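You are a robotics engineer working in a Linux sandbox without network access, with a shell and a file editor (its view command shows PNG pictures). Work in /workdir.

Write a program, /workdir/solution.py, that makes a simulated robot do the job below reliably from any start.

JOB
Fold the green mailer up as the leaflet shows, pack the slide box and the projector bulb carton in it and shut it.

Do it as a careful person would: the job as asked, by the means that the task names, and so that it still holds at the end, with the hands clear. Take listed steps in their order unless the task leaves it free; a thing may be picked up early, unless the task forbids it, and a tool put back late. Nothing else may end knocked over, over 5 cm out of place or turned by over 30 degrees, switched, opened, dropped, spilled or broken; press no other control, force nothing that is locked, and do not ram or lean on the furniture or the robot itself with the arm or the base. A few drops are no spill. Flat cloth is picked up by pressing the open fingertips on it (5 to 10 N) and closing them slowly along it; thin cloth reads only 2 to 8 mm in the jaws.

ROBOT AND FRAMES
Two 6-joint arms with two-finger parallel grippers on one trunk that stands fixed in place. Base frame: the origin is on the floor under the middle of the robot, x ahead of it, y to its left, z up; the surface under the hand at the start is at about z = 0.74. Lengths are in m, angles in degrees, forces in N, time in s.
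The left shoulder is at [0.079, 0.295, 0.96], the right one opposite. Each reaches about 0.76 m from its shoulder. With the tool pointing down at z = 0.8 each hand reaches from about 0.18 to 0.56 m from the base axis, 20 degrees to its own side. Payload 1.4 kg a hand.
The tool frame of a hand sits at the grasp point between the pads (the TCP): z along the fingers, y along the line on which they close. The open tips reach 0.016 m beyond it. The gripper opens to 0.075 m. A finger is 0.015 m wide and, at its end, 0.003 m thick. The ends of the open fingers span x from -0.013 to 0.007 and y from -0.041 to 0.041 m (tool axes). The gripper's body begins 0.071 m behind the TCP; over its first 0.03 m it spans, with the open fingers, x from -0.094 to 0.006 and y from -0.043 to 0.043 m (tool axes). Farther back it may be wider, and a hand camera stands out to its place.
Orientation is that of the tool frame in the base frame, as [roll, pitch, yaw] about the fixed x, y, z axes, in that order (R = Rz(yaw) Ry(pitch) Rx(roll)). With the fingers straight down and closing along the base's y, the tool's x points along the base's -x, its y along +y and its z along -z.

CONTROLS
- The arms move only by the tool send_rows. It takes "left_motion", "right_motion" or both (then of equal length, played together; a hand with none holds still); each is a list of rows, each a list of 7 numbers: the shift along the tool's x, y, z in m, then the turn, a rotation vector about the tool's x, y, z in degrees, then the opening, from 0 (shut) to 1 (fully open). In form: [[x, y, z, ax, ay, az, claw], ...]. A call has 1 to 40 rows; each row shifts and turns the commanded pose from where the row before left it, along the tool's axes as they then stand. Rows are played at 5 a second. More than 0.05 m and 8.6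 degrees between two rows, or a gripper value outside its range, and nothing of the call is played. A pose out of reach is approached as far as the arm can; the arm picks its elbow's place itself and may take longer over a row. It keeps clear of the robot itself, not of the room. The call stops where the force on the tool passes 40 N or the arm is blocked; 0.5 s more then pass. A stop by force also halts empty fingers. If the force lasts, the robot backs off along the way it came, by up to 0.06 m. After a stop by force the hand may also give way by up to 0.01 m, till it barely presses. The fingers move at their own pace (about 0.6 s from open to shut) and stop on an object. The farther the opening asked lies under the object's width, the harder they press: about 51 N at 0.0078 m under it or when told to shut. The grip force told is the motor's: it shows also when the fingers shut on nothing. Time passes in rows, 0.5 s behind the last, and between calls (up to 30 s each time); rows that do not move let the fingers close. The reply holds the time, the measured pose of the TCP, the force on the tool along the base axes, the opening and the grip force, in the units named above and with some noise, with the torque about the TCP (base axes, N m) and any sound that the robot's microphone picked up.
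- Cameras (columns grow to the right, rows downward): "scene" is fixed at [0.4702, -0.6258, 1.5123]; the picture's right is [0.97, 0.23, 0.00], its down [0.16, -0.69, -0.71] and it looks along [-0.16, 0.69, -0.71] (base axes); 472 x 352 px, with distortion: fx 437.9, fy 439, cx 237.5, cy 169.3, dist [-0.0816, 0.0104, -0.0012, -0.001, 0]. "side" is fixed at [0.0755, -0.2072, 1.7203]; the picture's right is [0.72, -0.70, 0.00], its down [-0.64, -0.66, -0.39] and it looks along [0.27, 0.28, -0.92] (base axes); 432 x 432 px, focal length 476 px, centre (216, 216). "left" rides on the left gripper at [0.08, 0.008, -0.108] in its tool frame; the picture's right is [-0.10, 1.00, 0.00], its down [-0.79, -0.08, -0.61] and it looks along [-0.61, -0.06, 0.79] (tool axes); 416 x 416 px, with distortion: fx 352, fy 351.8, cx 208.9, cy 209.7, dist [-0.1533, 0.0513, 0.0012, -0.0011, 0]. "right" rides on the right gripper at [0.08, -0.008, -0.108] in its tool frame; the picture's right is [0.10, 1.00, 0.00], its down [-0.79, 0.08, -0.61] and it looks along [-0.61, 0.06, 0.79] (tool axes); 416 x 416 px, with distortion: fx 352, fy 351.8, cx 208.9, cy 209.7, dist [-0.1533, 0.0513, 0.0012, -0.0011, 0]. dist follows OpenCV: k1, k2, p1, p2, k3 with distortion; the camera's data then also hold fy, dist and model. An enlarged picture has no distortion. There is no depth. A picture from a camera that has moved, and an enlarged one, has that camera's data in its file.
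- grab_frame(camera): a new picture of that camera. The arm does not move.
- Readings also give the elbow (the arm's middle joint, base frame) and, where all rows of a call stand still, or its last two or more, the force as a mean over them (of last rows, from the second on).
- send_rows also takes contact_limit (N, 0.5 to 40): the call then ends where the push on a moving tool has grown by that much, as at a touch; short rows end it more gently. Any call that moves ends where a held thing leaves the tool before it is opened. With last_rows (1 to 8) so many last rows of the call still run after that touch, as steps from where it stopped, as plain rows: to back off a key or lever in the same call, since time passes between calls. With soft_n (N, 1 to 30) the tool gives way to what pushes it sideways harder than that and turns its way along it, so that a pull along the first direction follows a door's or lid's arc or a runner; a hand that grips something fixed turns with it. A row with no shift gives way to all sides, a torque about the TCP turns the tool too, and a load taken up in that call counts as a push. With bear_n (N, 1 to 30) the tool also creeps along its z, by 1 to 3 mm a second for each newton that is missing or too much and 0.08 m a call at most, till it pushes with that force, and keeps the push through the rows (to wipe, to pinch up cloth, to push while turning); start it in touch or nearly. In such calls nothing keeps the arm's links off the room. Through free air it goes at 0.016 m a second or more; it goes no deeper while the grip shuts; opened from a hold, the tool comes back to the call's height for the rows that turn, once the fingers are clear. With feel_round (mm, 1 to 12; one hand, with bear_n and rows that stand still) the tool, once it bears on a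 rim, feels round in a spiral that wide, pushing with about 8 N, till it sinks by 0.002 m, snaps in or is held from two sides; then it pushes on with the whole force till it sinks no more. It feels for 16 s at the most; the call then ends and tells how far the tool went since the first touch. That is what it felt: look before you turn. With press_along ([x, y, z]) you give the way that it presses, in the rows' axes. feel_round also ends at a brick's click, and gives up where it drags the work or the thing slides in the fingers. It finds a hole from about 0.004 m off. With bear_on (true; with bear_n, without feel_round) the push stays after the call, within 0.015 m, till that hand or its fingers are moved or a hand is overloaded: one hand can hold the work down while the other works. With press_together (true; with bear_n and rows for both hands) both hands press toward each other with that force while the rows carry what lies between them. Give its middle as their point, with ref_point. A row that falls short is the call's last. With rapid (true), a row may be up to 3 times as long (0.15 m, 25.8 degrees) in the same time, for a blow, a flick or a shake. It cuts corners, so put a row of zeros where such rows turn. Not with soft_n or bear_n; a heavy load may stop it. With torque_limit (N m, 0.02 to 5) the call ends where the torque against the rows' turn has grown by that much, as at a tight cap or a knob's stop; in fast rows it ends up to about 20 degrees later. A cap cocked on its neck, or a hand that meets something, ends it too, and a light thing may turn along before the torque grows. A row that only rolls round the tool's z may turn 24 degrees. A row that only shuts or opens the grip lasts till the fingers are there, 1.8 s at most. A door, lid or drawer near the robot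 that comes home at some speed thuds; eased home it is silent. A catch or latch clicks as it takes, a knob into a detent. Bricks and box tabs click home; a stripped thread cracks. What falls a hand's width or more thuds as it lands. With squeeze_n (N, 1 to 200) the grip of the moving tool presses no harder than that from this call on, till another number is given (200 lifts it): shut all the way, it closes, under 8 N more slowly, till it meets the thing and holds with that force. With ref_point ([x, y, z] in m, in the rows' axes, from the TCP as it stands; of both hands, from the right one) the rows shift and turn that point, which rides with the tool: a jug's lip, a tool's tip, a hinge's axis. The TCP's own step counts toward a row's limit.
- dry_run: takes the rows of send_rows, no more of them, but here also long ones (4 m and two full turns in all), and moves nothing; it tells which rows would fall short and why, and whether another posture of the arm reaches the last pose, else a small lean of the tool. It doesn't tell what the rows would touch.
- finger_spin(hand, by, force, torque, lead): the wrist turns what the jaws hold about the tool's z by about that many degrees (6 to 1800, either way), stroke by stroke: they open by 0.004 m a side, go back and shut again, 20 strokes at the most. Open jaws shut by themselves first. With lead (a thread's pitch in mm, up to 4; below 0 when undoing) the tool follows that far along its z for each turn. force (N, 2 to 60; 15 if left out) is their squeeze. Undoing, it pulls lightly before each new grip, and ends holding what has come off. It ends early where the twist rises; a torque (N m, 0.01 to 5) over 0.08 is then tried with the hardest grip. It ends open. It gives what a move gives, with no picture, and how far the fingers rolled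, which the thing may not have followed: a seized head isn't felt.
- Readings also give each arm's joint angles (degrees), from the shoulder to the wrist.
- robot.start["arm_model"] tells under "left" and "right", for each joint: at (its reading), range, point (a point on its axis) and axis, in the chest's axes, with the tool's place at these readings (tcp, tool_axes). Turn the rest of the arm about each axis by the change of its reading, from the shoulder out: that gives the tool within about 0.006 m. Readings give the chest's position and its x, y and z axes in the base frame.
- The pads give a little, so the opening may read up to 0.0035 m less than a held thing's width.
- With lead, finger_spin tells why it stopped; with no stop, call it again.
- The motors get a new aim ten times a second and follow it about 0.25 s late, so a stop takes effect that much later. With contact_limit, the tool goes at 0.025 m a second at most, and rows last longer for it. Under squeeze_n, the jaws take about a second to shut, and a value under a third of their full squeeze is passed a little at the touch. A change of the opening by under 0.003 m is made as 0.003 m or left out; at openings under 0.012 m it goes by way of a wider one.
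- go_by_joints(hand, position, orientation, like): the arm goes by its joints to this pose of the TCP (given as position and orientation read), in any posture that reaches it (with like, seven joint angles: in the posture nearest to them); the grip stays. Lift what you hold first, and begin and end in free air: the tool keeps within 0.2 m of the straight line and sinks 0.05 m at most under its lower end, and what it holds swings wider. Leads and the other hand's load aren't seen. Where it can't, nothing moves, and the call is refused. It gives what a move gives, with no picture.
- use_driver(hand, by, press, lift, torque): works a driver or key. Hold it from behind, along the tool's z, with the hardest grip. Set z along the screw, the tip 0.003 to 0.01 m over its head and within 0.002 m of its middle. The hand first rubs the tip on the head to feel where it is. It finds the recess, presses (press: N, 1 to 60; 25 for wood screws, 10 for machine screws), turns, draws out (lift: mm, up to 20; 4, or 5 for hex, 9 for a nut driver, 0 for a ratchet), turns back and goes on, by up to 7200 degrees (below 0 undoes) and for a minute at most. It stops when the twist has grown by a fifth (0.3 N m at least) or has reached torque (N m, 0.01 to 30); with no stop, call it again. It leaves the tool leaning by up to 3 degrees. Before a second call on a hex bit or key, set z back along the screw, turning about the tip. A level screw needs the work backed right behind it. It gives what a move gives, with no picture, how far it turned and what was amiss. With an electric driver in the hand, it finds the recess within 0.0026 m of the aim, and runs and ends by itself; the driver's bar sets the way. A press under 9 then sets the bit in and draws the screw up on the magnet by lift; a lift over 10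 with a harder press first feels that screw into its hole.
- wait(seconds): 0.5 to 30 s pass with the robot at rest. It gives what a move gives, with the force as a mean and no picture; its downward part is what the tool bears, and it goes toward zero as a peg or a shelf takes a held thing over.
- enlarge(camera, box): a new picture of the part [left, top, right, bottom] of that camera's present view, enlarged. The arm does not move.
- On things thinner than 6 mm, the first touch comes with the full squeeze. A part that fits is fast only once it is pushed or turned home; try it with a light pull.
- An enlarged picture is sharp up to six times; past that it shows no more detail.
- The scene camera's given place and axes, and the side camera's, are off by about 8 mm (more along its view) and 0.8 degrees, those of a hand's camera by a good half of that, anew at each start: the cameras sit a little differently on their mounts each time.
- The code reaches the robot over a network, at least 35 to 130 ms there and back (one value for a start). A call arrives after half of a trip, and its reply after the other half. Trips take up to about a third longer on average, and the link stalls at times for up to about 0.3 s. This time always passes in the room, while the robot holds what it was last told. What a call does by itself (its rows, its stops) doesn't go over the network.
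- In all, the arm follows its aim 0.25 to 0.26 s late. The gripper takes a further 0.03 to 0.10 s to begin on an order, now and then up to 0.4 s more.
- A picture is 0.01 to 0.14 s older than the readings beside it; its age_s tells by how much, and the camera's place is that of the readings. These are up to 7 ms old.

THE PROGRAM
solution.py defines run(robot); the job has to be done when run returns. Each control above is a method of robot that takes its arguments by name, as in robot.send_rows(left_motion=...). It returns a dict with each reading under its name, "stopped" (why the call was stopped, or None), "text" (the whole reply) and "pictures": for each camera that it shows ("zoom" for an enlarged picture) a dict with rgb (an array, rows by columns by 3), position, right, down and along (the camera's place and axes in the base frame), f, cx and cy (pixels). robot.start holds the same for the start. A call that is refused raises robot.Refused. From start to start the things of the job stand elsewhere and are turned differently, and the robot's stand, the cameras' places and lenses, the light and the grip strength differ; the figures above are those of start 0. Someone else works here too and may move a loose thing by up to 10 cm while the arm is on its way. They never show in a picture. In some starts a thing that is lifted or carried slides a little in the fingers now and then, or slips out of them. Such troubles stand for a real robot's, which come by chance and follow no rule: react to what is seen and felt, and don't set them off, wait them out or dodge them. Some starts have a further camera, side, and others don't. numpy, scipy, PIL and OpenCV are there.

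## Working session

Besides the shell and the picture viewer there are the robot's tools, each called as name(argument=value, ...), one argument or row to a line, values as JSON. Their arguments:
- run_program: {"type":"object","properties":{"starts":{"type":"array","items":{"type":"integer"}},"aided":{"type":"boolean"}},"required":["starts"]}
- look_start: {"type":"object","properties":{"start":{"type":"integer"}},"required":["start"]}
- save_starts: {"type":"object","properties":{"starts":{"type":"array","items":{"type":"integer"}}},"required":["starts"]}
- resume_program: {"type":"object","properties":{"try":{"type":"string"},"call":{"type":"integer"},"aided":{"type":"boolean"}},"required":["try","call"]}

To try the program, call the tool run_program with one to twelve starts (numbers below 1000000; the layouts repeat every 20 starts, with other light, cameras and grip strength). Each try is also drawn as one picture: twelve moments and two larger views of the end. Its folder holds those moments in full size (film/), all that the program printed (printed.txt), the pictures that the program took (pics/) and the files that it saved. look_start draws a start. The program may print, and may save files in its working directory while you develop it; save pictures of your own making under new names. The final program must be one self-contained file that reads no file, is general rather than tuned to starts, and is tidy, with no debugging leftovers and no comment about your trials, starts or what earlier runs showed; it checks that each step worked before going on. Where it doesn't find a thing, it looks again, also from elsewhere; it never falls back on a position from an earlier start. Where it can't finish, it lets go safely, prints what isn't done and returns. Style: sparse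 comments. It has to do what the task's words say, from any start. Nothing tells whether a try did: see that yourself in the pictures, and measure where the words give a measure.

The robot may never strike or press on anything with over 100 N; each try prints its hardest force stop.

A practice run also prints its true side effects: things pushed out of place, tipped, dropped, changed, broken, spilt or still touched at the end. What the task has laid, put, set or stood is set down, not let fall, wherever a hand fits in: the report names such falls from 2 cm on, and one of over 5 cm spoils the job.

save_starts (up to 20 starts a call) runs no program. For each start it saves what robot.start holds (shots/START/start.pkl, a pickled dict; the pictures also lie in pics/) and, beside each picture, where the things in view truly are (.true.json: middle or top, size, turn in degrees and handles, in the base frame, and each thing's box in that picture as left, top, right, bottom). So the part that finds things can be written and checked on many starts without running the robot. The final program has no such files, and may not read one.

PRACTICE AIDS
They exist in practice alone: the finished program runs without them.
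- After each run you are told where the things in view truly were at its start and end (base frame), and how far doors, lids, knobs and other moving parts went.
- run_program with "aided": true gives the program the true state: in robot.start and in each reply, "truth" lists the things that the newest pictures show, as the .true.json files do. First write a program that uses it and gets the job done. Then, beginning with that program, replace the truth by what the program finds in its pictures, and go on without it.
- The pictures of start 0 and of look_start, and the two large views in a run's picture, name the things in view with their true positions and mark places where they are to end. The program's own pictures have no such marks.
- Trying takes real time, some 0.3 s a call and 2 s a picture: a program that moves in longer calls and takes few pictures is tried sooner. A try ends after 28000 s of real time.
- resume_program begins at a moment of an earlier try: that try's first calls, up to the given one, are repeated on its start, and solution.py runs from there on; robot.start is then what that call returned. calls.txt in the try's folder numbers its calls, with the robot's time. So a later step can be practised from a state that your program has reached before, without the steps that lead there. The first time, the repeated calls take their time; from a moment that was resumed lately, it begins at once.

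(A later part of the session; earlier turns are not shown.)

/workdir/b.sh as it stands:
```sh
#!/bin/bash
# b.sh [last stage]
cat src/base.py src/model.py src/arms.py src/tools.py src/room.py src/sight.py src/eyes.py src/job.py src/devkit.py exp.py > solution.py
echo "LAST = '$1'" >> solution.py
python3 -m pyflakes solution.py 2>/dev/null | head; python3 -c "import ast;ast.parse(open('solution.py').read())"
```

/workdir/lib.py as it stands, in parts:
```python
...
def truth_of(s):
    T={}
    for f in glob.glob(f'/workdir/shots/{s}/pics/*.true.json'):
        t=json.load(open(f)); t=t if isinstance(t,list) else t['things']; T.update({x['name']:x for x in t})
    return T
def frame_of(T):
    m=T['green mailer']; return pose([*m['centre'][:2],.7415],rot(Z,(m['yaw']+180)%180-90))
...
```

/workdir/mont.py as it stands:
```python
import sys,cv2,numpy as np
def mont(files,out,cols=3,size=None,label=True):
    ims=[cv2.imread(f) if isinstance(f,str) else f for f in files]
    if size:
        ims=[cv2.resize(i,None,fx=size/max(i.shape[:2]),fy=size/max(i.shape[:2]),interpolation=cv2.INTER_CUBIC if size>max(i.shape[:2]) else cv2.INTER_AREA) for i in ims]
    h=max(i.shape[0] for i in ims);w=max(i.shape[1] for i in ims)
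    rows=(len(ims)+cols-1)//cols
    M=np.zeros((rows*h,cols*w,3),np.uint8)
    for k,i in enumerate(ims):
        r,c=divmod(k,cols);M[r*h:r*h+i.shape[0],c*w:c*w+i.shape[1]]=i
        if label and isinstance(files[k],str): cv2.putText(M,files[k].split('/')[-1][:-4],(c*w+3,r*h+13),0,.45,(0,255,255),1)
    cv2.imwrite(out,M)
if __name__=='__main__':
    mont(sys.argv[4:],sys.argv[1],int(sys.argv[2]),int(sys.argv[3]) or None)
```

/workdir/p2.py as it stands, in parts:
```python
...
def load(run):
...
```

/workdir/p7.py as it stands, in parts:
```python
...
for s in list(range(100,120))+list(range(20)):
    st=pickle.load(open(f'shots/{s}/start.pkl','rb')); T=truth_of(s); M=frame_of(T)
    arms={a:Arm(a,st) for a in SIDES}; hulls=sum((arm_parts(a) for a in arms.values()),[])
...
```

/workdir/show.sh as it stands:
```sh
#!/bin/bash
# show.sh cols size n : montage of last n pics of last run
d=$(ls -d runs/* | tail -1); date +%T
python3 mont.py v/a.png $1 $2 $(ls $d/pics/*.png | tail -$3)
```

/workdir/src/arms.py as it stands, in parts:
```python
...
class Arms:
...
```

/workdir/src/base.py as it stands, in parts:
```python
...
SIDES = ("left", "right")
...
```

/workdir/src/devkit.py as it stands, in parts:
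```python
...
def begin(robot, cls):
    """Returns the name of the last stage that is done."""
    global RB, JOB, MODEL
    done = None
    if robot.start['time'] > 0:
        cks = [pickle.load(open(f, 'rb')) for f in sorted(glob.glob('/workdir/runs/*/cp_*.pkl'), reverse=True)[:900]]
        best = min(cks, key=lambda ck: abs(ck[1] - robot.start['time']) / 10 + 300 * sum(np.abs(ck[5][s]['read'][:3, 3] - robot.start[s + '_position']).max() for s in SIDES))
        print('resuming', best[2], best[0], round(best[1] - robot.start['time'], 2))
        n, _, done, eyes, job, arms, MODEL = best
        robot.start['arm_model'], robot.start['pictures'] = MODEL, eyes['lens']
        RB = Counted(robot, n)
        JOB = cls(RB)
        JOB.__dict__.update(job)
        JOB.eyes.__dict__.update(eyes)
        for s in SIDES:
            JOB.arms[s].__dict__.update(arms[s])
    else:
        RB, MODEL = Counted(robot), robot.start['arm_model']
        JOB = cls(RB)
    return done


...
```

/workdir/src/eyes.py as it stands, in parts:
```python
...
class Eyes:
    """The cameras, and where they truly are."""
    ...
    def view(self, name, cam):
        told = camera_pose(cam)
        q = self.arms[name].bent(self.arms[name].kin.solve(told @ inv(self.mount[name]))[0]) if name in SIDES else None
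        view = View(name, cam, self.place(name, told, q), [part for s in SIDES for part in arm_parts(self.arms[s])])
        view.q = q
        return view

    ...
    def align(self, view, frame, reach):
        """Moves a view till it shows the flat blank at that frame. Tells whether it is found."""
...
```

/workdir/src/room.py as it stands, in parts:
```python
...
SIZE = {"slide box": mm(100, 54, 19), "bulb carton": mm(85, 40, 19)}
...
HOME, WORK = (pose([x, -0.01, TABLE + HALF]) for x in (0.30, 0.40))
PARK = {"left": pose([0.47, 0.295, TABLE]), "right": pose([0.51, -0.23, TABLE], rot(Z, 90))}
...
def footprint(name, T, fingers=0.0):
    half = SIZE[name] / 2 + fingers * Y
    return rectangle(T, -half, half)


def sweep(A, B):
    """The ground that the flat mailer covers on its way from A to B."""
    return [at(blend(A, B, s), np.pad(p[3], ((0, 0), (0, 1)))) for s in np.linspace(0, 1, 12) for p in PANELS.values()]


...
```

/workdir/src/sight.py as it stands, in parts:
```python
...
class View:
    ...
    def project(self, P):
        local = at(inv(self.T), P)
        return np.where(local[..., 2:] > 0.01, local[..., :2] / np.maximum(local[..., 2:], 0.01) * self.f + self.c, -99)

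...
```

run_program(
  starts=[6,19,16],
  aided=true,
)

```text
start 6: the program ran to its end; ended at 70 s after 64 calls; force stops 0; side effects: none; picture: runs/117_start6/film.png
truly, at the start (base frame, m): green mailer middle [0.283, 0.184, 0.741], turned -124.0 degrees; slide box middle [0.484, 0.311, 0.749], turned 95.0 degrees; green mailer inside top [0.287, 0.181, 0.743], turned -124.0 degrees; projector bulb carton middle [0.302, -0.078, 0.749], turned -52.0 degrees; green mailer right back ear middle [0.295, 0.053, 0.741], turned to 0.0 degrees (shut 90.0, open 0.0); green mailer right wall top middle [0.199, 0.058, 0.741], turned to -0.0 degrees (shut 90.0, open 0.0); green mailer right inner wall middle [0.179, 0.029, 0.741], turned to -0.0 degrees (shut 90.0, open 0.0); green mailer right outer wall middle [0.219, 0.087, 0.741], turned to -0.0 degrees (shut 90.0, open 0.0); green mailer right lid wing middle [0.368, 0.012, 0.741], turned to 0.0 degrees (shut 90.0, open 0.0); green mailer back wall middle [0.353, 0.137, 0.741], turned to -0.0 degrees (shut 90.0, open 0.0); green mailer left front ear middle [0.272, 0.315, 0.741], turned to -0.0 degrees (shut 90.0, open 0.0); green mailer lid middle [0.422, 0.091, 0.741], turned to -0.0 degrees (shut 90.0, open 0.0); green mailer left inner wall middle [0.387, 0.339, 0.741], turned to -0.0 degrees (shut 90.0, open 0.0); green mailer left wall top middle [0.368, 0.31, 0.741], turned to -0.0 degrees (shut 90.0, open 0.0); green mailer right front ear middle [0.158, 0.144, 0.741], turned to -0.0 degrees (shut 90.0, open 0.0); green mailer left outer wall middle [0.348, 0.28, 0.741], turned to -0.0 degrees (shut 90.0, open 0.0)
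truly, at the end (base frame, m): green mailer middle [0.292, -0.014, 0.742], turned -101.0 degrees; slide box middle [0.484, 0.311, 0.749], turned 95.0 degrees; green mailer inside top [0.296, -0.015, 0.743], turned -101.0 degrees; projector bulb carton middle [0.497, -0.252, 0.749], turned 89.0 degrees; green mailer front wall middle [0.21, 0.001, 0.742], turned to 0.2 degrees (shut 90.0, open 0.0); green mailer right outer wall middle [0.27, -0.128, 0.742], turned to 0.1 degrees (shut 90.0, open 0.0); green mailer back wall middle [0.375, -0.03, 0.742], turned to 0.0 degrees (shut 90.0, open 0.0); green mailer right front ear middle [0.192, -0.1, 0.742], turned to 0.0 degrees (shut 90.0, open 0.0); green mailer right back ear middle [0.354, -0.131, 0.742], turned to 0.4 degrees (shut 90.0, open 0.0); green mailer right wall top middle [0.263, -0.164, 0.742], turned to -0.1 degrees (shut 90.0, open 0.0); green mailer left outer wall middle [0.314, 0.099, 0.742], turned to 0.3 degrees (shut 90.0, open 0.0); green mailer left front ear middle [0.23, 0.102, 0.742], turned to 0.0 degrees (shut 90.0, open 0.0); green mailer left back ear middle [0.393, 0.071, 0.742], turned to 0.7 degrees (shut 90.0, open 0.0); green mailer right inner wall middle [0.257, -0.198, 0.742], turned to 0.0 degrees (shut 90.0, open 0.0); green mailer lid middle [0.456, -0.046, 0.742], turned to 0.2 degrees (shut 90.0, open 0.0); green mailer left wall top middle [0.321, 0.135, 0.742], turned to -0.1 degrees (shut 90.0, open 0.0)
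truly, parts that move: green mailer right back ear turns from 90 (shut) to 0 (open) degrees: 0 at the start, 0 to 0.4 on the way, 0.4 at the end; green mailer right wall top turns from 90 (shut) to 0 (open) degrees: -0 at the start, -0.1 to -0 on the way, -0.1 at the end; green mailer right inner wall turns from 90 (shut) to 0 (open) degrees: -0 at the start, -0 to -0 on the way, 0 at the end; green mailer right outer wall turns from 90 (shut) to 0 (open) degrees: -0 at the start, -0 to 0.6 on the way, 0.1 at the end; green mailer right lid wing turns from 90 (shut) to 0 (open) degrees: 0 at the start, 0 to 0.2 on the way, 0.2 at the end; green mailer back wall turns from 90 (shut) to 0 (open) degrees: -0 at the start, -0 to 0.1 on the way, 0 at the end; green mailer left front ear turns from 90 (shut) to 0 (open) degrees: -0 at the start, -0 to -0 on the way, 0 at the end; green mailer lid turns from 90 (shut) to 0 (open) degrees: -0 at the start, -0 to 0.3 on the way, 0.2 at the end
== survey done at call 1, t=1
picked r [162 -207 9] e [1 -1 -3] [-0 -0 -0] g39.7  | [0.283, 0.184, 0.741] y-34 t0
put r [420 -216 9] e [-2 -3 -3] [-0 0 0] g39.3  | [0.283, 0.184, 0.741] y-34 t0
drag [17 -194 -0] 34.0  | [0.283, 0.184, 0.741] y-34 t0
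drag [27 10 -0] 10.0 Lbaea=1 | [0.273, -0.02, 0.742] y-10 t0
drag [16 7 -0] 10.0 Lbaea=1 Lou=1 | [0.284, -0.017, 0.741] y-10 t0
drag [12 6 -0] 11.0 Lbaea=1 | [0.288, -0.016, 0.742] y-11 t0
drag [10 5 -0] 11.0 Lbaea=1 | [0.29, -0.015, 0.742] y-11 t0
drag [8 5 -0] 11.0 Lbaea=1 | [0.292, -0.015, 0.742] y-11 t0
TROUBLE the mailer does not slide into place
end Lbaea=1 | [0.292, -0.014, 0.742] y-11 t0

start 19: the program ran to its end; ended at 40 s after 19 calls; force stops 0; side effects: none; picture: runs/117_start19/film.png
truly, at the start (base frame, m): green mailer middle [0.247, -0.025, 0.741], turned -65.0 degrees; slide box middle [0.377, 0.215, 0.749], turned -173.0 degrees; green mailer inside top [0.251, -0.024, 0.743], turned -65.0 degrees; projector bulb carton middle [0.482, -0.277, 0.749], turned -90.0 degrees; cartridge fuse middle [0.319, -0.53, 0.761], turned -90.0 degrees; main plug middle [0.39, -0.53, 0.772], turned -90.0 degrees; cartridge fuse middle [0.271, -0.53, 0.761], turned -90.0 degrees; fuse parts board middle [0.3, -0.53, 0.752], turned -90.0 degrees; green mailer left back ear middle [0.279, 0.103, 0.741], turned to 0.0 degrees (shut 90.0, open 0.0); green mailer left lid wing middle [0.358, 0.131, 0.741], turned to 0.0 degrees (shut 90.0, open 0.0); knurled panel nut middle [0.21, -0.559, 0.755], turned -90.0 degrees; knurled panel nut middle [0.21, -0.501, 0.755], turned -90.0 degrees; green mailer back wall middle [0.324, 0.01, 0.741], turned to -0.0 degrees (shut 90.0, open 0.0); green mailer lid middle [0.398, 0.045, 0.741], turned to -0.0 degrees (shut 90.0, open 0.0); green mailer left outer wall middle [0.199, 0.08, 0.741], turned to -0.0 degrees (shut 90.0, open 0.0); green mailer left wall top middle [0.184, 0.113, 0.741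], turned to -0.0 degrees (shut 90.0, open 0.0)
truly, at the end (base frame, m): green mailer middle [0.247, -0.025, 0.741], turned -65.0 degrees; slide box middle [0.468, 0.289, 0.749], turned 179.0 degrees; green mailer inside top [0.251, -0.024, 0.743], turned -65.0 degrees; projector bulb carton middle [0.495, -0.249, 0.749], turned 86.0 degrees; green mailer right outer wall middle [0.296, -0.131, 0.741], turned to -0.0 degrees (shut 90.0, open 0.0); green mailer front wall middle [0.171, -0.06, 0.741], turned to 0.0 degrees (shut 90.0, open 0.0); green mailer right front ear middle [0.216, -0.153, 0.741], turned to -0.0 degrees (shut 90.0, open 0.0); green mailer back wall middle [0.324, 0.01, 0.741], turned to -0.0 degrees (shut 90.0, open 0.0); green mailer right back ear middle [0.365, -0.084, 0.741], turned to 0.0 degrees (shut 90.0, open 0.0); green mailer right wall top middle [0.311, -0.163, 0.741], turned to -0.0 degrees (shut 90.0, open 0.0); green mailer right inner wall middle [0.326, -0.195, 0.741], turned to -0.0 degrees (shut 90.0, open 0.0); green mailer left outer wall middle [0.199, 0.08, 0.741], turned to -0.0 degrees (shut 90.0, open 0.0); green mailer left front ear middle [0.129, 0.033, 0.741], turned to -0.0 degrees (shut 90.0, open 0.0); green mailer left back ear middle [0.279, 0.103, 0.741], turned to 0.0 degrees (shut 90.0, open 0.0); green mailer lid middle [0.398, 0.045, 0.741], turned to -0.0 degrees (shut 90.0, open 0.0); green mailer right lid wing middle [0.438, -0.042, 0.741], turned to 0.0 degrees (shut 90.0, open 0.0)
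truly, parts that move: green mailer left back ear turns from 90 (shut) to 0 (open) degrees: 0 at the start, 0 to 0 on the way, 0 at the end; green mailer left lid wing turns from 90 (shut) to 0 (open) degrees: 0 at the start, 0 to 0 on the way, 0 at the end; green mailer back wall turns from 90 (shut) to 0 (open) degrees: -0 at the start, -0 to -0 on the way, -0 at the end; green mailer lid turns from 90 (shut) to 0 (open) degrees: -0 at the start, -0 to -0 on the way, -0 at the end; green mailer left outer wall turns from 90 (shut) to 0 (open) degrees: -0 at the start, -0 to -0 on the way, -0 at the end; green mailer left wall top turns from 90 (shut) to 0 (open) degrees: -0 at the start, -0 to -0 on the way, -0 at the end; green mailer tuck flap turns from 90 (shut) to 0 (open) degrees: -0 at the start, -0 to -0 on the way, -0 at the end; green mailer left inner wall turns from 90 (shut) to 0 (open) degrees: -0 at the start, -0 to -0 on the way, -0 at the end
== survey done at call 1, t=1
picked l [219 163 9] e [-0 1 -1] [0 -0 -0] g53.8  | [0.247, -0.025, 0.741] y25 t0
put l [337 196 9] e [-4 1 -1] [0 1 -0] g53.8  | [0.247, -0.025, 0.741] y25 t0
picked r [106 -328 9] e [-0 -1 -2] [-0 0 -0] g39.0  | [0.247, -0.025, 0.741] y25 t0
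put r [152 -297 9] e [-3 1 -1] [0 0 0] g39.0  | [0.247, -0.025, 0.741] y25 t0
drag [53 15 -0] -25.0  | [0.247, -0.025, 0.741] y25 t0
STOP stopped in row 14 (right hand): the arm was blocked (arm near the robot's body); the commanded pose is now the measured one
TROUBLE a move ended early: stopped in row 14 (right hand): the arm was blocked (arm near the robot's body); the commanded pose is now the measured one
end  | [0.247, -0.025, 0.741] y25 t0

start 16: the program ran to its end; ended at 13 s after 5 calls; force stops 0; side effects: none; picture: runs/117_start16/film.png
truly, at the start (base frame, m): green mailer middle [0.414, -0.036, 0.741], turned -57.0 degrees; slide box middle [0.598, 0.247, 0.749], turned -161.0 degrees; green mailer inside top [0.417, -0.034, 0.743], turned -57.0 degrees; projector bulb carton middle [0.622, -0.124, 0.749], turned -128.0 degrees; green mailer front wall middle [0.344, -0.082, 0.741], turned to 0.0 degrees (shut 90.0, open 0.0); green mailer right front ear middle [0.401, -0.168, 0.741], turned to -0.0 degrees (shut 90.0, open 0.0); green mailer left front ear middle [0.288, 0.004, 0.741], turned to -0.0 degrees (shut 90.0, open 0.0); green mailer right outer wall middle [0.477, -0.133, 0.741], turned to -0.0 degrees (shut 90.0, open 0.0); steel wing nut middle [0.444, 0.646, 0.917], turned -90.0 degrees; green mailer left outer wall middle [0.35, 0.06, 0.741], turned to -0.0 degrees (shut 90.0, open 0.0); green mailer right wall top middle [0.497, -0.163, 0.741], turned to -0.0 degrees (shut 90.0, open 0.0); worn impeller middle [0.37, 0.51, 0.753], turned -90.0 degrees; green mailer right inner wall middle [0.516, -0.193, 0.741], turned to -0.0 degrees (shut 90.0, open 0.0); green mailer left wall top middle [0.33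, 0.09, 0.741], turned to -0.0 degrees (shut 90.0, open 0.0); green mailer back wall middle [0.484, 0.01, 0.741], turned to -0.0 degrees (shut 90.0, open 0.0); green mailer right back ear middle [0.539, -0.077, 0.741], turned to 0.0 degrees (shut 90.0, open 0.0)
truly, at the end (base frame, m): green mailer middle [0.414, -0.036, 0.741], turned -57.0 degrees; slide box middle [0.562, 0.307, 0.749], turned -168.0 degrees; green mailer inside top [0.417, -0.034, 0.743], turned -57.0 degrees; projector bulb carton middle [0.622, -0.124, 0.749], turned -128.0 degrees; green mailer left lid wing middle [0.5, 0.135, 0.741], turned to 0.0 degrees (shut 90.0, open 0.0); green mailer tuck flap middle [0.619, 0.098, 0.741], turned to -0.0 degrees (shut 90.0, open 0.0); green mailer lid middle [0.553, 0.055, 0.741], turned to -0.0 degrees (shut 90.0, open 0.0); green mailer left back ear middle [0.426, 0.095, 0.741], turned to 0.0 degrees (shut 90.0, open 0.0); green mailer front wall middle [0.344, -0.082, 0.741], turned to 0.0 degrees (shut 90.0, open 0.0); scrap tray middle [0.55, 0.465, 0.754], turned -90.0 degrees; green mailer right front ear middle [0.401, -0.168, 0.741], turned to -0.0 degrees (shut 90.0, open 0.0); green mailer left front ear middle [0.288, 0.004, 0.741], turned to -0.0 degrees (shut 90.0, open 0.0); green mailer back wall middle [0.484, 0.01, 0.741], turned to -0.0 degrees (shut 90.0, open 0.0); green mailer right lid wing middle [0.605, -0.025, 0.741], turned to 0.0 degrees (shut 90.0, open 0.0); green mailer right outer wall middle [0.477, -0.133, 0.741], turned to -0.0 degrees (shut 90.0, open 0.0); green mailer left outer wall middle [0.35, 0.06, 0.741], turned to -0.0 degrees (shut 90.0, open 0.0)
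truly, parts that move: green mailer front wall turns from 90 (shut) to 0 (open) degrees: 0 at the start, 0 to 0 on the way, 0 at the end; green mailer right front ear turns from 90 (shut) to 0 (open) degrees: -0 at the start, -0 to -0 on the way, -0 at the end; green mailer left front ear turns from 90 (shut) to 0 (open) degrees: -0 at the start, -0 to -0 on the way, -0 at the end; green mailer right outer wall turns from 90 (shut) to 0 (open) degrees: -0 at the start, -0 to -0 on the way, -0 at the end; green mailer left outer wall turns from 90 (shut) to 0 (open) degrees: -0 at the start, -0 to -0 on the way, -0 at the end; green mailer right wall top turns from 90 (shut) to 0 (open) degrees: -0 at the start, -0 to -0 on the way, -0 at the end; green mailer right inner wall turns from 90 (shut) to 0 (open) degrees: -0 at the start, -0 to -0 on the way, -0 at the end; green mailer left wall top turns from 90 (shut) to 0 (open) degrees: -0 at the start, -0 to -0 on the way, -0 at the end
== survey done at call 1, t=1
picked l [308 137 10] e [-1 1 -3] [0 0 0] g0.0  | [0.414, -0.036, 0.741] y33 t0
TROUBLE the slide box is not in the hand
end  | [0.414, -0.036, 0.741] y33 t0
```

```bash
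cd /workdir && chmod +x b.sh show.sh && ./b.sh find_items && tail -3 solution.py
```

```text
            log('end', s)

LAST = 'find_items'
```

run_program(
  starts=[6,19,16],
  aided=true,
)

```text
start 6: the program ran to its end; ended at 81 s after 69 calls; force stops 0; side effects: none; picture: runs/118_start6/film.png
truly, at the start (base frame, m): green mailer middle [0.283, 0.184, 0.741], turned -124.0 degrees; slide box middle [0.484, 0.311, 0.749], turned 95.0 degrees; green mailer inside top [0.287, 0.181, 0.743], turned -124.0 degrees; projector bulb carton middle [0.302, -0.078, 0.749], turned -52.0 degrees; green mailer right back ear middle [0.295, 0.053, 0.741], turned to 0.0 degrees (shut 90.0, open 0.0); green mailer right wall top middle [0.199, 0.058, 0.741], turned to -0.0 degrees (shut 90.0, open 0.0); green mailer right inner wall middle [0.179, 0.029, 0.741], turned to -0.0 degrees (shut 90.0, open 0.0); green mailer right outer wall middle [0.219, 0.087, 0.741], turned to -0.0 degrees (shut 90.0, open 0.0); green mailer right lid wing middle [0.368, 0.012, 0.741], turned to 0.0 degrees (shut 90.0, open 0.0); green mailer back wall middle [0.353, 0.137, 0.741], turned to -0.0 degrees (shut 90.0, open 0.0); green mailer left front ear middle [0.272, 0.315, 0.741], turned to -0.0 degrees (shut 90.0, open 0.0); green mailer lid middle [0.422, 0.091, 0.741], turned to -0.0 degrees (shut 90.0, open 0.0); green mailer left inner wall middle [0.387, 0.339, 0.741], turned to -0.0 degrees (shut 90.0, open 0.0); green mailer left wall top middle [0.368, 0.31, 0.741], turned to -0.0 degrees (shut 90.0, open 0.0); green mailer right front ear middle [0.158, 0.144, 0.741], turned to -0.0 degrees (shut 90.0, open 0.0); green mailer left outer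 wall middle [0.348, 0.28, 0.741], turned to -0.0 degrees (shut 90.0, open 0.0)
truly, at the end (base frame, m): green mailer middle [0.283, 0.184, 0.741], turned -124.0 degrees; slide box middle [0.484, 0.311, 0.749], turned 95.0 degrees; green mailer inside top [0.287, 0.181, 0.743], turned -124.0 degrees; projector bulb carton middle [0.302, -0.078, 0.749], turned -52.0 degrees; cartridge fuse middle [0.271, -0.38, 0.761], turned -90.0 degrees; cartridge fuse middle [0.319, -0.38, 0.761], turned -90.0 degrees; main plug middle [0.39, -0.38, 0.772], turned -90.0 degrees; knurled panel nut middle [0.21, -0.409, 0.755], turned -90.0 degrees; fuse parts board middle [0.3, -0.38, 0.752], turned -90.0 degrees; knurled panel nut middle [0.21, -0.351, 0.755], turned -90.0 degrees; green mailer left front ear middle [0.272, 0.315, 0.741], turned to -0.0 degrees (shut 90.0, open 0.0); green mailer left inner wall middle [0.387, 0.339, 0.741], turned to -0.0 degrees (shut 90.0, open 0.0); green mailer left wall top middle [0.368, 0.31, 0.741], turned to -0.0 degrees (shut 90.0, open 0.0); green mailer left outer wall middle [0.348, 0.28, 0.741], turned to -0.0 degrees (shut 90.0, open 0.0); green mailer front wall middle [0.214, 0.23, 0.741], turned to 0.0 degrees (shut 90.0, open 0.0); panel cover middle [0.208, -0.63, 0.751], turned -90.0 degrees
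truly, parts that move: green mailer right back ear turns from 90 (shut) to 0 (open) degrees: 0 at the start, 0 to 0 on the way, 0 at the end; green mailer right wall top turns from 90 (shut) to 0 (open) degrees: -0 at the start, -0 to -0 on the way, -0 at the end; green mailer right inner wall turns from 90 (shut) to 0 (open) degrees: -0 at the start, -0 to -0 on the way, -0 at the end; green mailer right outer wall turns from 90 (shut) to 0 (open) degrees: -0 at the start, -0 to -0 on the way, -0 at the end; green mailer right lid wing turns from 90 (shut) to 0 (open) degrees: 0 at the start, 0 to 0 on the way, 0 at the end; green mailer back wall turns from 90 (shut) to 0 (open) degrees: -0 at the start, -0 to -0 on the way, -0 at the end; green mailer left front ear turns from 90 (shut) to 0 (open) degrees: -0 at the start, -0 to -0 on the way, -0 at the end; green mailer lid turns from 90 (shut) to 0 (open) degrees: -0 at the start, -0 to -0 on the way, -0 at the end
survey [12, 11] 27 chi 0.53 0.89 [-6 -4 0] [-1 0 0 2 -0 2] [-0 1 -0 1 -1 -1]
== survey 62 t=79
 @65 item slide [475 312 740] [-0 1 1 -1]
 @68 item bulb  [295 -75 740] [-2 0 1 -1]
== find_items 69 t=81

start 19: the program ran to its end; ended at 86 s after 69 calls; force stops 0; side effects: none; picture: runs/118_start19/film.png
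truly, at the start (base frame, m): green mailer middle [0.247, -0.025, 0.741], turned -65.0 degrees; slide box middle [0.377, 0.215, 0.749], turned -173.0 degrees; green mailer inside top [0.251, -0.024, 0.743], turned -65.0 degrees; projector bulb carton middle [0.482, -0.277, 0.749], turned -90.0 degrees; cartridge fuse middle [0.319, -0.53, 0.761], turned -90.0 degrees; main plug middle [0.39, -0.53, 0.772], turned -90.0 degrees; cartridge fuse middle [0.271, -0.53, 0.761], turned -90.0 degrees; fuse parts board middle [0.3, -0.53, 0.752], turned -90.0 degrees; green mailer left back ear middle [0.279, 0.103, 0.741], turned to 0.0 degrees (shut 90.0, open 0.0); green mailer left lid wing middle [0.358, 0.131, 0.741], turned to 0.0 degrees (shut 90.0, open 0.0); knurled panel nut middle [0.21, -0.559, 0.755], turned -90.0 degrees; knurled panel nut middle [0.21, -0.501, 0.755], turned -90.0 degrees; green mailer back wall middle [0.324, 0.01, 0.741], turned to -0.0 degrees (shut 90.0, open 0.0); green mailer lid middle [0.398, 0.045, 0.741], turned to -0.0 degrees (shut 90.0, open 0.0); green mailer left outer wall middle [0.199, 0.08, 0.741], turned to -0.0 degrees (shut 90.0, open 0.0); green mailer left wall top middle [0.184, 0.113, 0.741], turned to -0.0 degrees (shut 90.0, open 0.0)
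truly, at the end (base frame, m): green mailer middle [0.247, -0.025, 0.741], turned -65.0 degrees; slide box middle [0.377, 0.215, 0.749], turned -173.0 degrees; green mailer inside top [0.251, -0.024, 0.743], turned -65.0 degrees; projector bulb carton middle [0.482, -0.277, 0.749], turned -90.0 degrees; steel wing nut middle [0.294, 0.646, 0.917], turned -90.0 degrees; cartridge fuse middle [0.271, -0.53, 0.761], turned -90.0 degrees; cartridge fuse middle [0.319, -0.53, 0.761], turned -90.0 degrees; knurled panel nut middle [0.21, -0.501, 0.755], turned -90.0 degrees; main plug middle [0.39, -0.53, 0.772], turned -90.0 degrees; worn impeller middle [0.22, 0.51, 0.753], turned -90.0 degrees; fuse parts board middle [0.3, -0.53, 0.752], turned -90.0 degrees; scrap tray middle [0.4, 0.465, 0.754], turned -90.0 degrees; knurled panel nut middle [0.21, -0.559, 0.755], turned -90.0 degrees; pump strainer middle [0.325, 0.7, 0.904], turned -90.0 degrees; pump housing middle [0.334, 0.692, 0.869], turned -90.0 degrees; pump gasket middle [0.325, 0.7, 0.841], turned -90.0 degrees
truly, parts that move: green mailer left back ear turns from 90 (shut) to 0 (open) degrees: 0 at the start, 0 to 0 on the way, 0 at the end; green mailer left lid wing turns from 90 (shut) to 0 (open) degrees: 0 at the start, 0 to 0 on the way, 0 at the end; green mailer back wall turns from 90 (shut) to 0 (open) degrees: -0 at the start, -0 to -0 on the way, -0 at the end; green mailer lid turns from 90 (shut) to 0 (open) degrees: -0 at the start, -0 to -0 on the way, -0 at the end; green mailer left outer wall turns from 90 (shut) to 0 (open) degrees: -0 at the start, -0 to -0 on the way, -0 at the end; green mailer left wall top turns from 90 (shut) to 0 (open) degrees: -0 at the start, -0 to -0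 on the way, -0 at the end; green mailer right inner wall turns from 90 (shut) to 0 (open) degrees: -0 at the start, -0 to -0 on the way, -0 at the end; green mailer right wall top turns from 90 (shut) to 0 (open) degrees: -0 at the start, -0 to -0 on the way, -0 at the end
survey [12, 12] 28 chi 0.49 0.84 [-1 3 -0] [-1 0 -0 2 -1 -2] [-0 -0 -0 -1 -2 2]
== survey 62 t=83
 @65 item slide [372 217 740] [3 0 1 -0]
 @68 item bulb  [478 -273 740] [-2 -2 1 0]
== find_items 69 t=86

start 16: the program ran to its end; ended at 80 s after 69 calls; force stops 0; side effects: none; picture: runs/118_start16/film.png
truly, at the start (base frame, m): green mailer middle [0.414, -0.036, 0.741], turned -57.0 degrees; slide box middle [0.598, 0.247, 0.749], turned -161.0 degrees; green mailer inside top [0.417, -0.034, 0.743], turned -57.0 degrees; projector bulb carton middle [0.622, -0.124, 0.749], turned -128.0 degrees; green mailer front wall middle [0.344, -0.082, 0.741], turned to 0.0 degrees (shut 90.0, open 0.0); green mailer right front ear middle [0.401, -0.168, 0.741], turned to -0.0 degrees (shut 90.0, open 0.0); green mailer left front ear middle [0.288, 0.004, 0.741], turned to -0.0 degrees (shut 90.0, open 0.0); green mailer right outer wall middle [0.477, -0.133, 0.741], turned to -0.0 degrees (shut 90.0, open 0.0); steel wing nut middle [0.444, 0.646, 0.917], turned -90.0 degrees; green mailer left outer wall middle [0.35, 0.06, 0.741], turned to -0.0 degrees (shut 90.0, open 0.0); green mailer right wall top middle [0.497, -0.163, 0.741], turned to -0.0 degrees (shut 90.0, open 0.0); worn impeller middle [0.37, 0.51, 0.753], turned -90.0 degrees; green mailer right inner wall middle [0.516, -0.193, 0.741], turned to -0.0 degrees (shut 90.0, open 0.0); green mailer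 left wall top middle [0.33, 0.09, 0.741], turned to -0.0 degrees (shut 90.0, open 0.0); green mailer back wall middle [0.484, 0.01, 0.741], turned to -0.0 degrees (shut 90.0, open 0.0); green mailer right back ear middle [0.539, -0.077, 0.741], turned to 0.0 degrees (shut 90.0, open 0.0)
truly, at the end (base frame, m): green mailer middle [0.414, -0.036, 0.741], turned -57.0 degrees; slide box middle [0.598, 0.247, 0.749], turned -161.0 degrees; green mailer inside top [0.417, -0.034, 0.743], turned -57.0 degrees; projector bulb carton middle [0.622, -0.124, 0.749], turned -128.0 degrees; worn impeller middle [0.37, 0.51, 0.753], turned -90.0 degrees; cartridge fuse middle [0.421, -0.53, 0.761], turned -90.0 degrees; steel wing nut middle [0.444, 0.646, 0.917], turned -90.0 degrees; cartridge fuse middle [0.469, -0.53, 0.761], turned -90.0 degrees; fuse parts board middle [0.45, -0.53, 0.752], turned -90.0 degrees; main plug middle [0.54, -0.53, 0.772], turned -90.0 degrees; pump strainer middle [0.475, 0.7, 0.904], turned -90.0 degrees; pump housing middle [0.484, 0.692, 0.869], turned -90.0 degrees; scrap tray middle [0.55, 0.465, 0.754], turned -90.0 degrees; pump gasket middle [0.475, 0.7, 0.841], turned -90.0 degrees; green mailer right front ear middle [0.401, -0.168, 0.741], turned to -0.0 degrees (shut 90.0, open 0.0); steel wing nut middle [0.537, 0.7, 0.917], turned -90.0 degrees
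truly, parts that move: green mailer front wall turns from 90 (shut) to 0 (open) degrees: 0 at the start, 0 to 0 on the way, 0 at the end; green mailer right front ear turns from 90 (shut) to 0 (open) degrees: -0 at the start, -0 to -0 on the way, -0 at the end; green mailer left front ear turns from 90 (shut) to 0 (open) degrees: -0 at the start, -0 to -0 on the way, -0 at the end; green mailer right outer wall turns from 90 (shut) to 0 (open) degrees: -0 at the start, -0 to -0 on the way, -0 at the end; green mailer left outer wall turns from 90 (shut) to 0 (open) degrees: -0 at the start, -0 to -0 on the way, -0 at the end; green mailer right wall top turns from 90 (shut) to 0 (open) degrees: -0 at the start, -0 to -0 on the way, -0 at the end; green mailer right inner wall turns from 90 (shut) to 0 (open) degrees: -0 at the start, -0 to -0 on the way, -0 at the end; green mailer left wall top turns from 90 (shut) to 0 (open) degrees: -0 at the start, -0 to -0 on the way, -0 at the end
survey [12, 12] 28 chi 0.52 0.86 [4 -2 0] [1 0 -1 -2 2 4] [0 0 -0 -2 1 -2]
== survey 62 t=78
 @65 item slide [603 246 740] [-1 2 1 -0]
 @68 item bulb  [626 -123 740] [1 -1 1 -1]
== find_items 69 t=80
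```

```bash
cd /workdir && cat > p10.py <<'E'
from lib import *
class R: pass
ims=[]
for s in (0,19,6,7,8,17,1,14):
    r=R(); r.start=pickle.load(open(f'shots/{s}/start.pkl','rb')); arms=Arms(r); E=Eyes(r,arms)
    v=E.view('side',r.start['pictures']['side']); F=frame_of(truth_of(s)); E.align(v,F,.05)
    g=np.mgrid[0.65:0.1:-0.00125,0.45:-0.45:-0.00125,:1].transpose(1,2,3,0)[:,:,0]+[0,0,.74]
    uv=v.project(g).astype(np.float32); im=np.clip(cv2.remap(v.rgb,uv,None,cv2.INTER_LINEAR),0,255).astype(np.uint8)[:,:,::-1].copy()
    px=lambda P:np.c_[(0.45-P[:,1])/.00125,(0.65-P[:,0])/.00125].astype(np.int32)
    for o in sweep(HOME,HOME)[:17]: cv2.polylines(im,[px(o)],True,(0,0,255),1)
    for side,n in zip(SIDES,SIZE): cv2.polylines(im,[px(footprint(n,PARK[side]))],True,(255,0,0),1)
    cv2.putText(im,str(s),(5,25),0,.9,(0,255,255),2); ims.append(im)
cv2.imwrite('v/a.png',np.vstack([np.hstack(ims[i:i+2]) for i in range(0,8,2)]))
E
python3 p10.py
```

```text
(no output)
```

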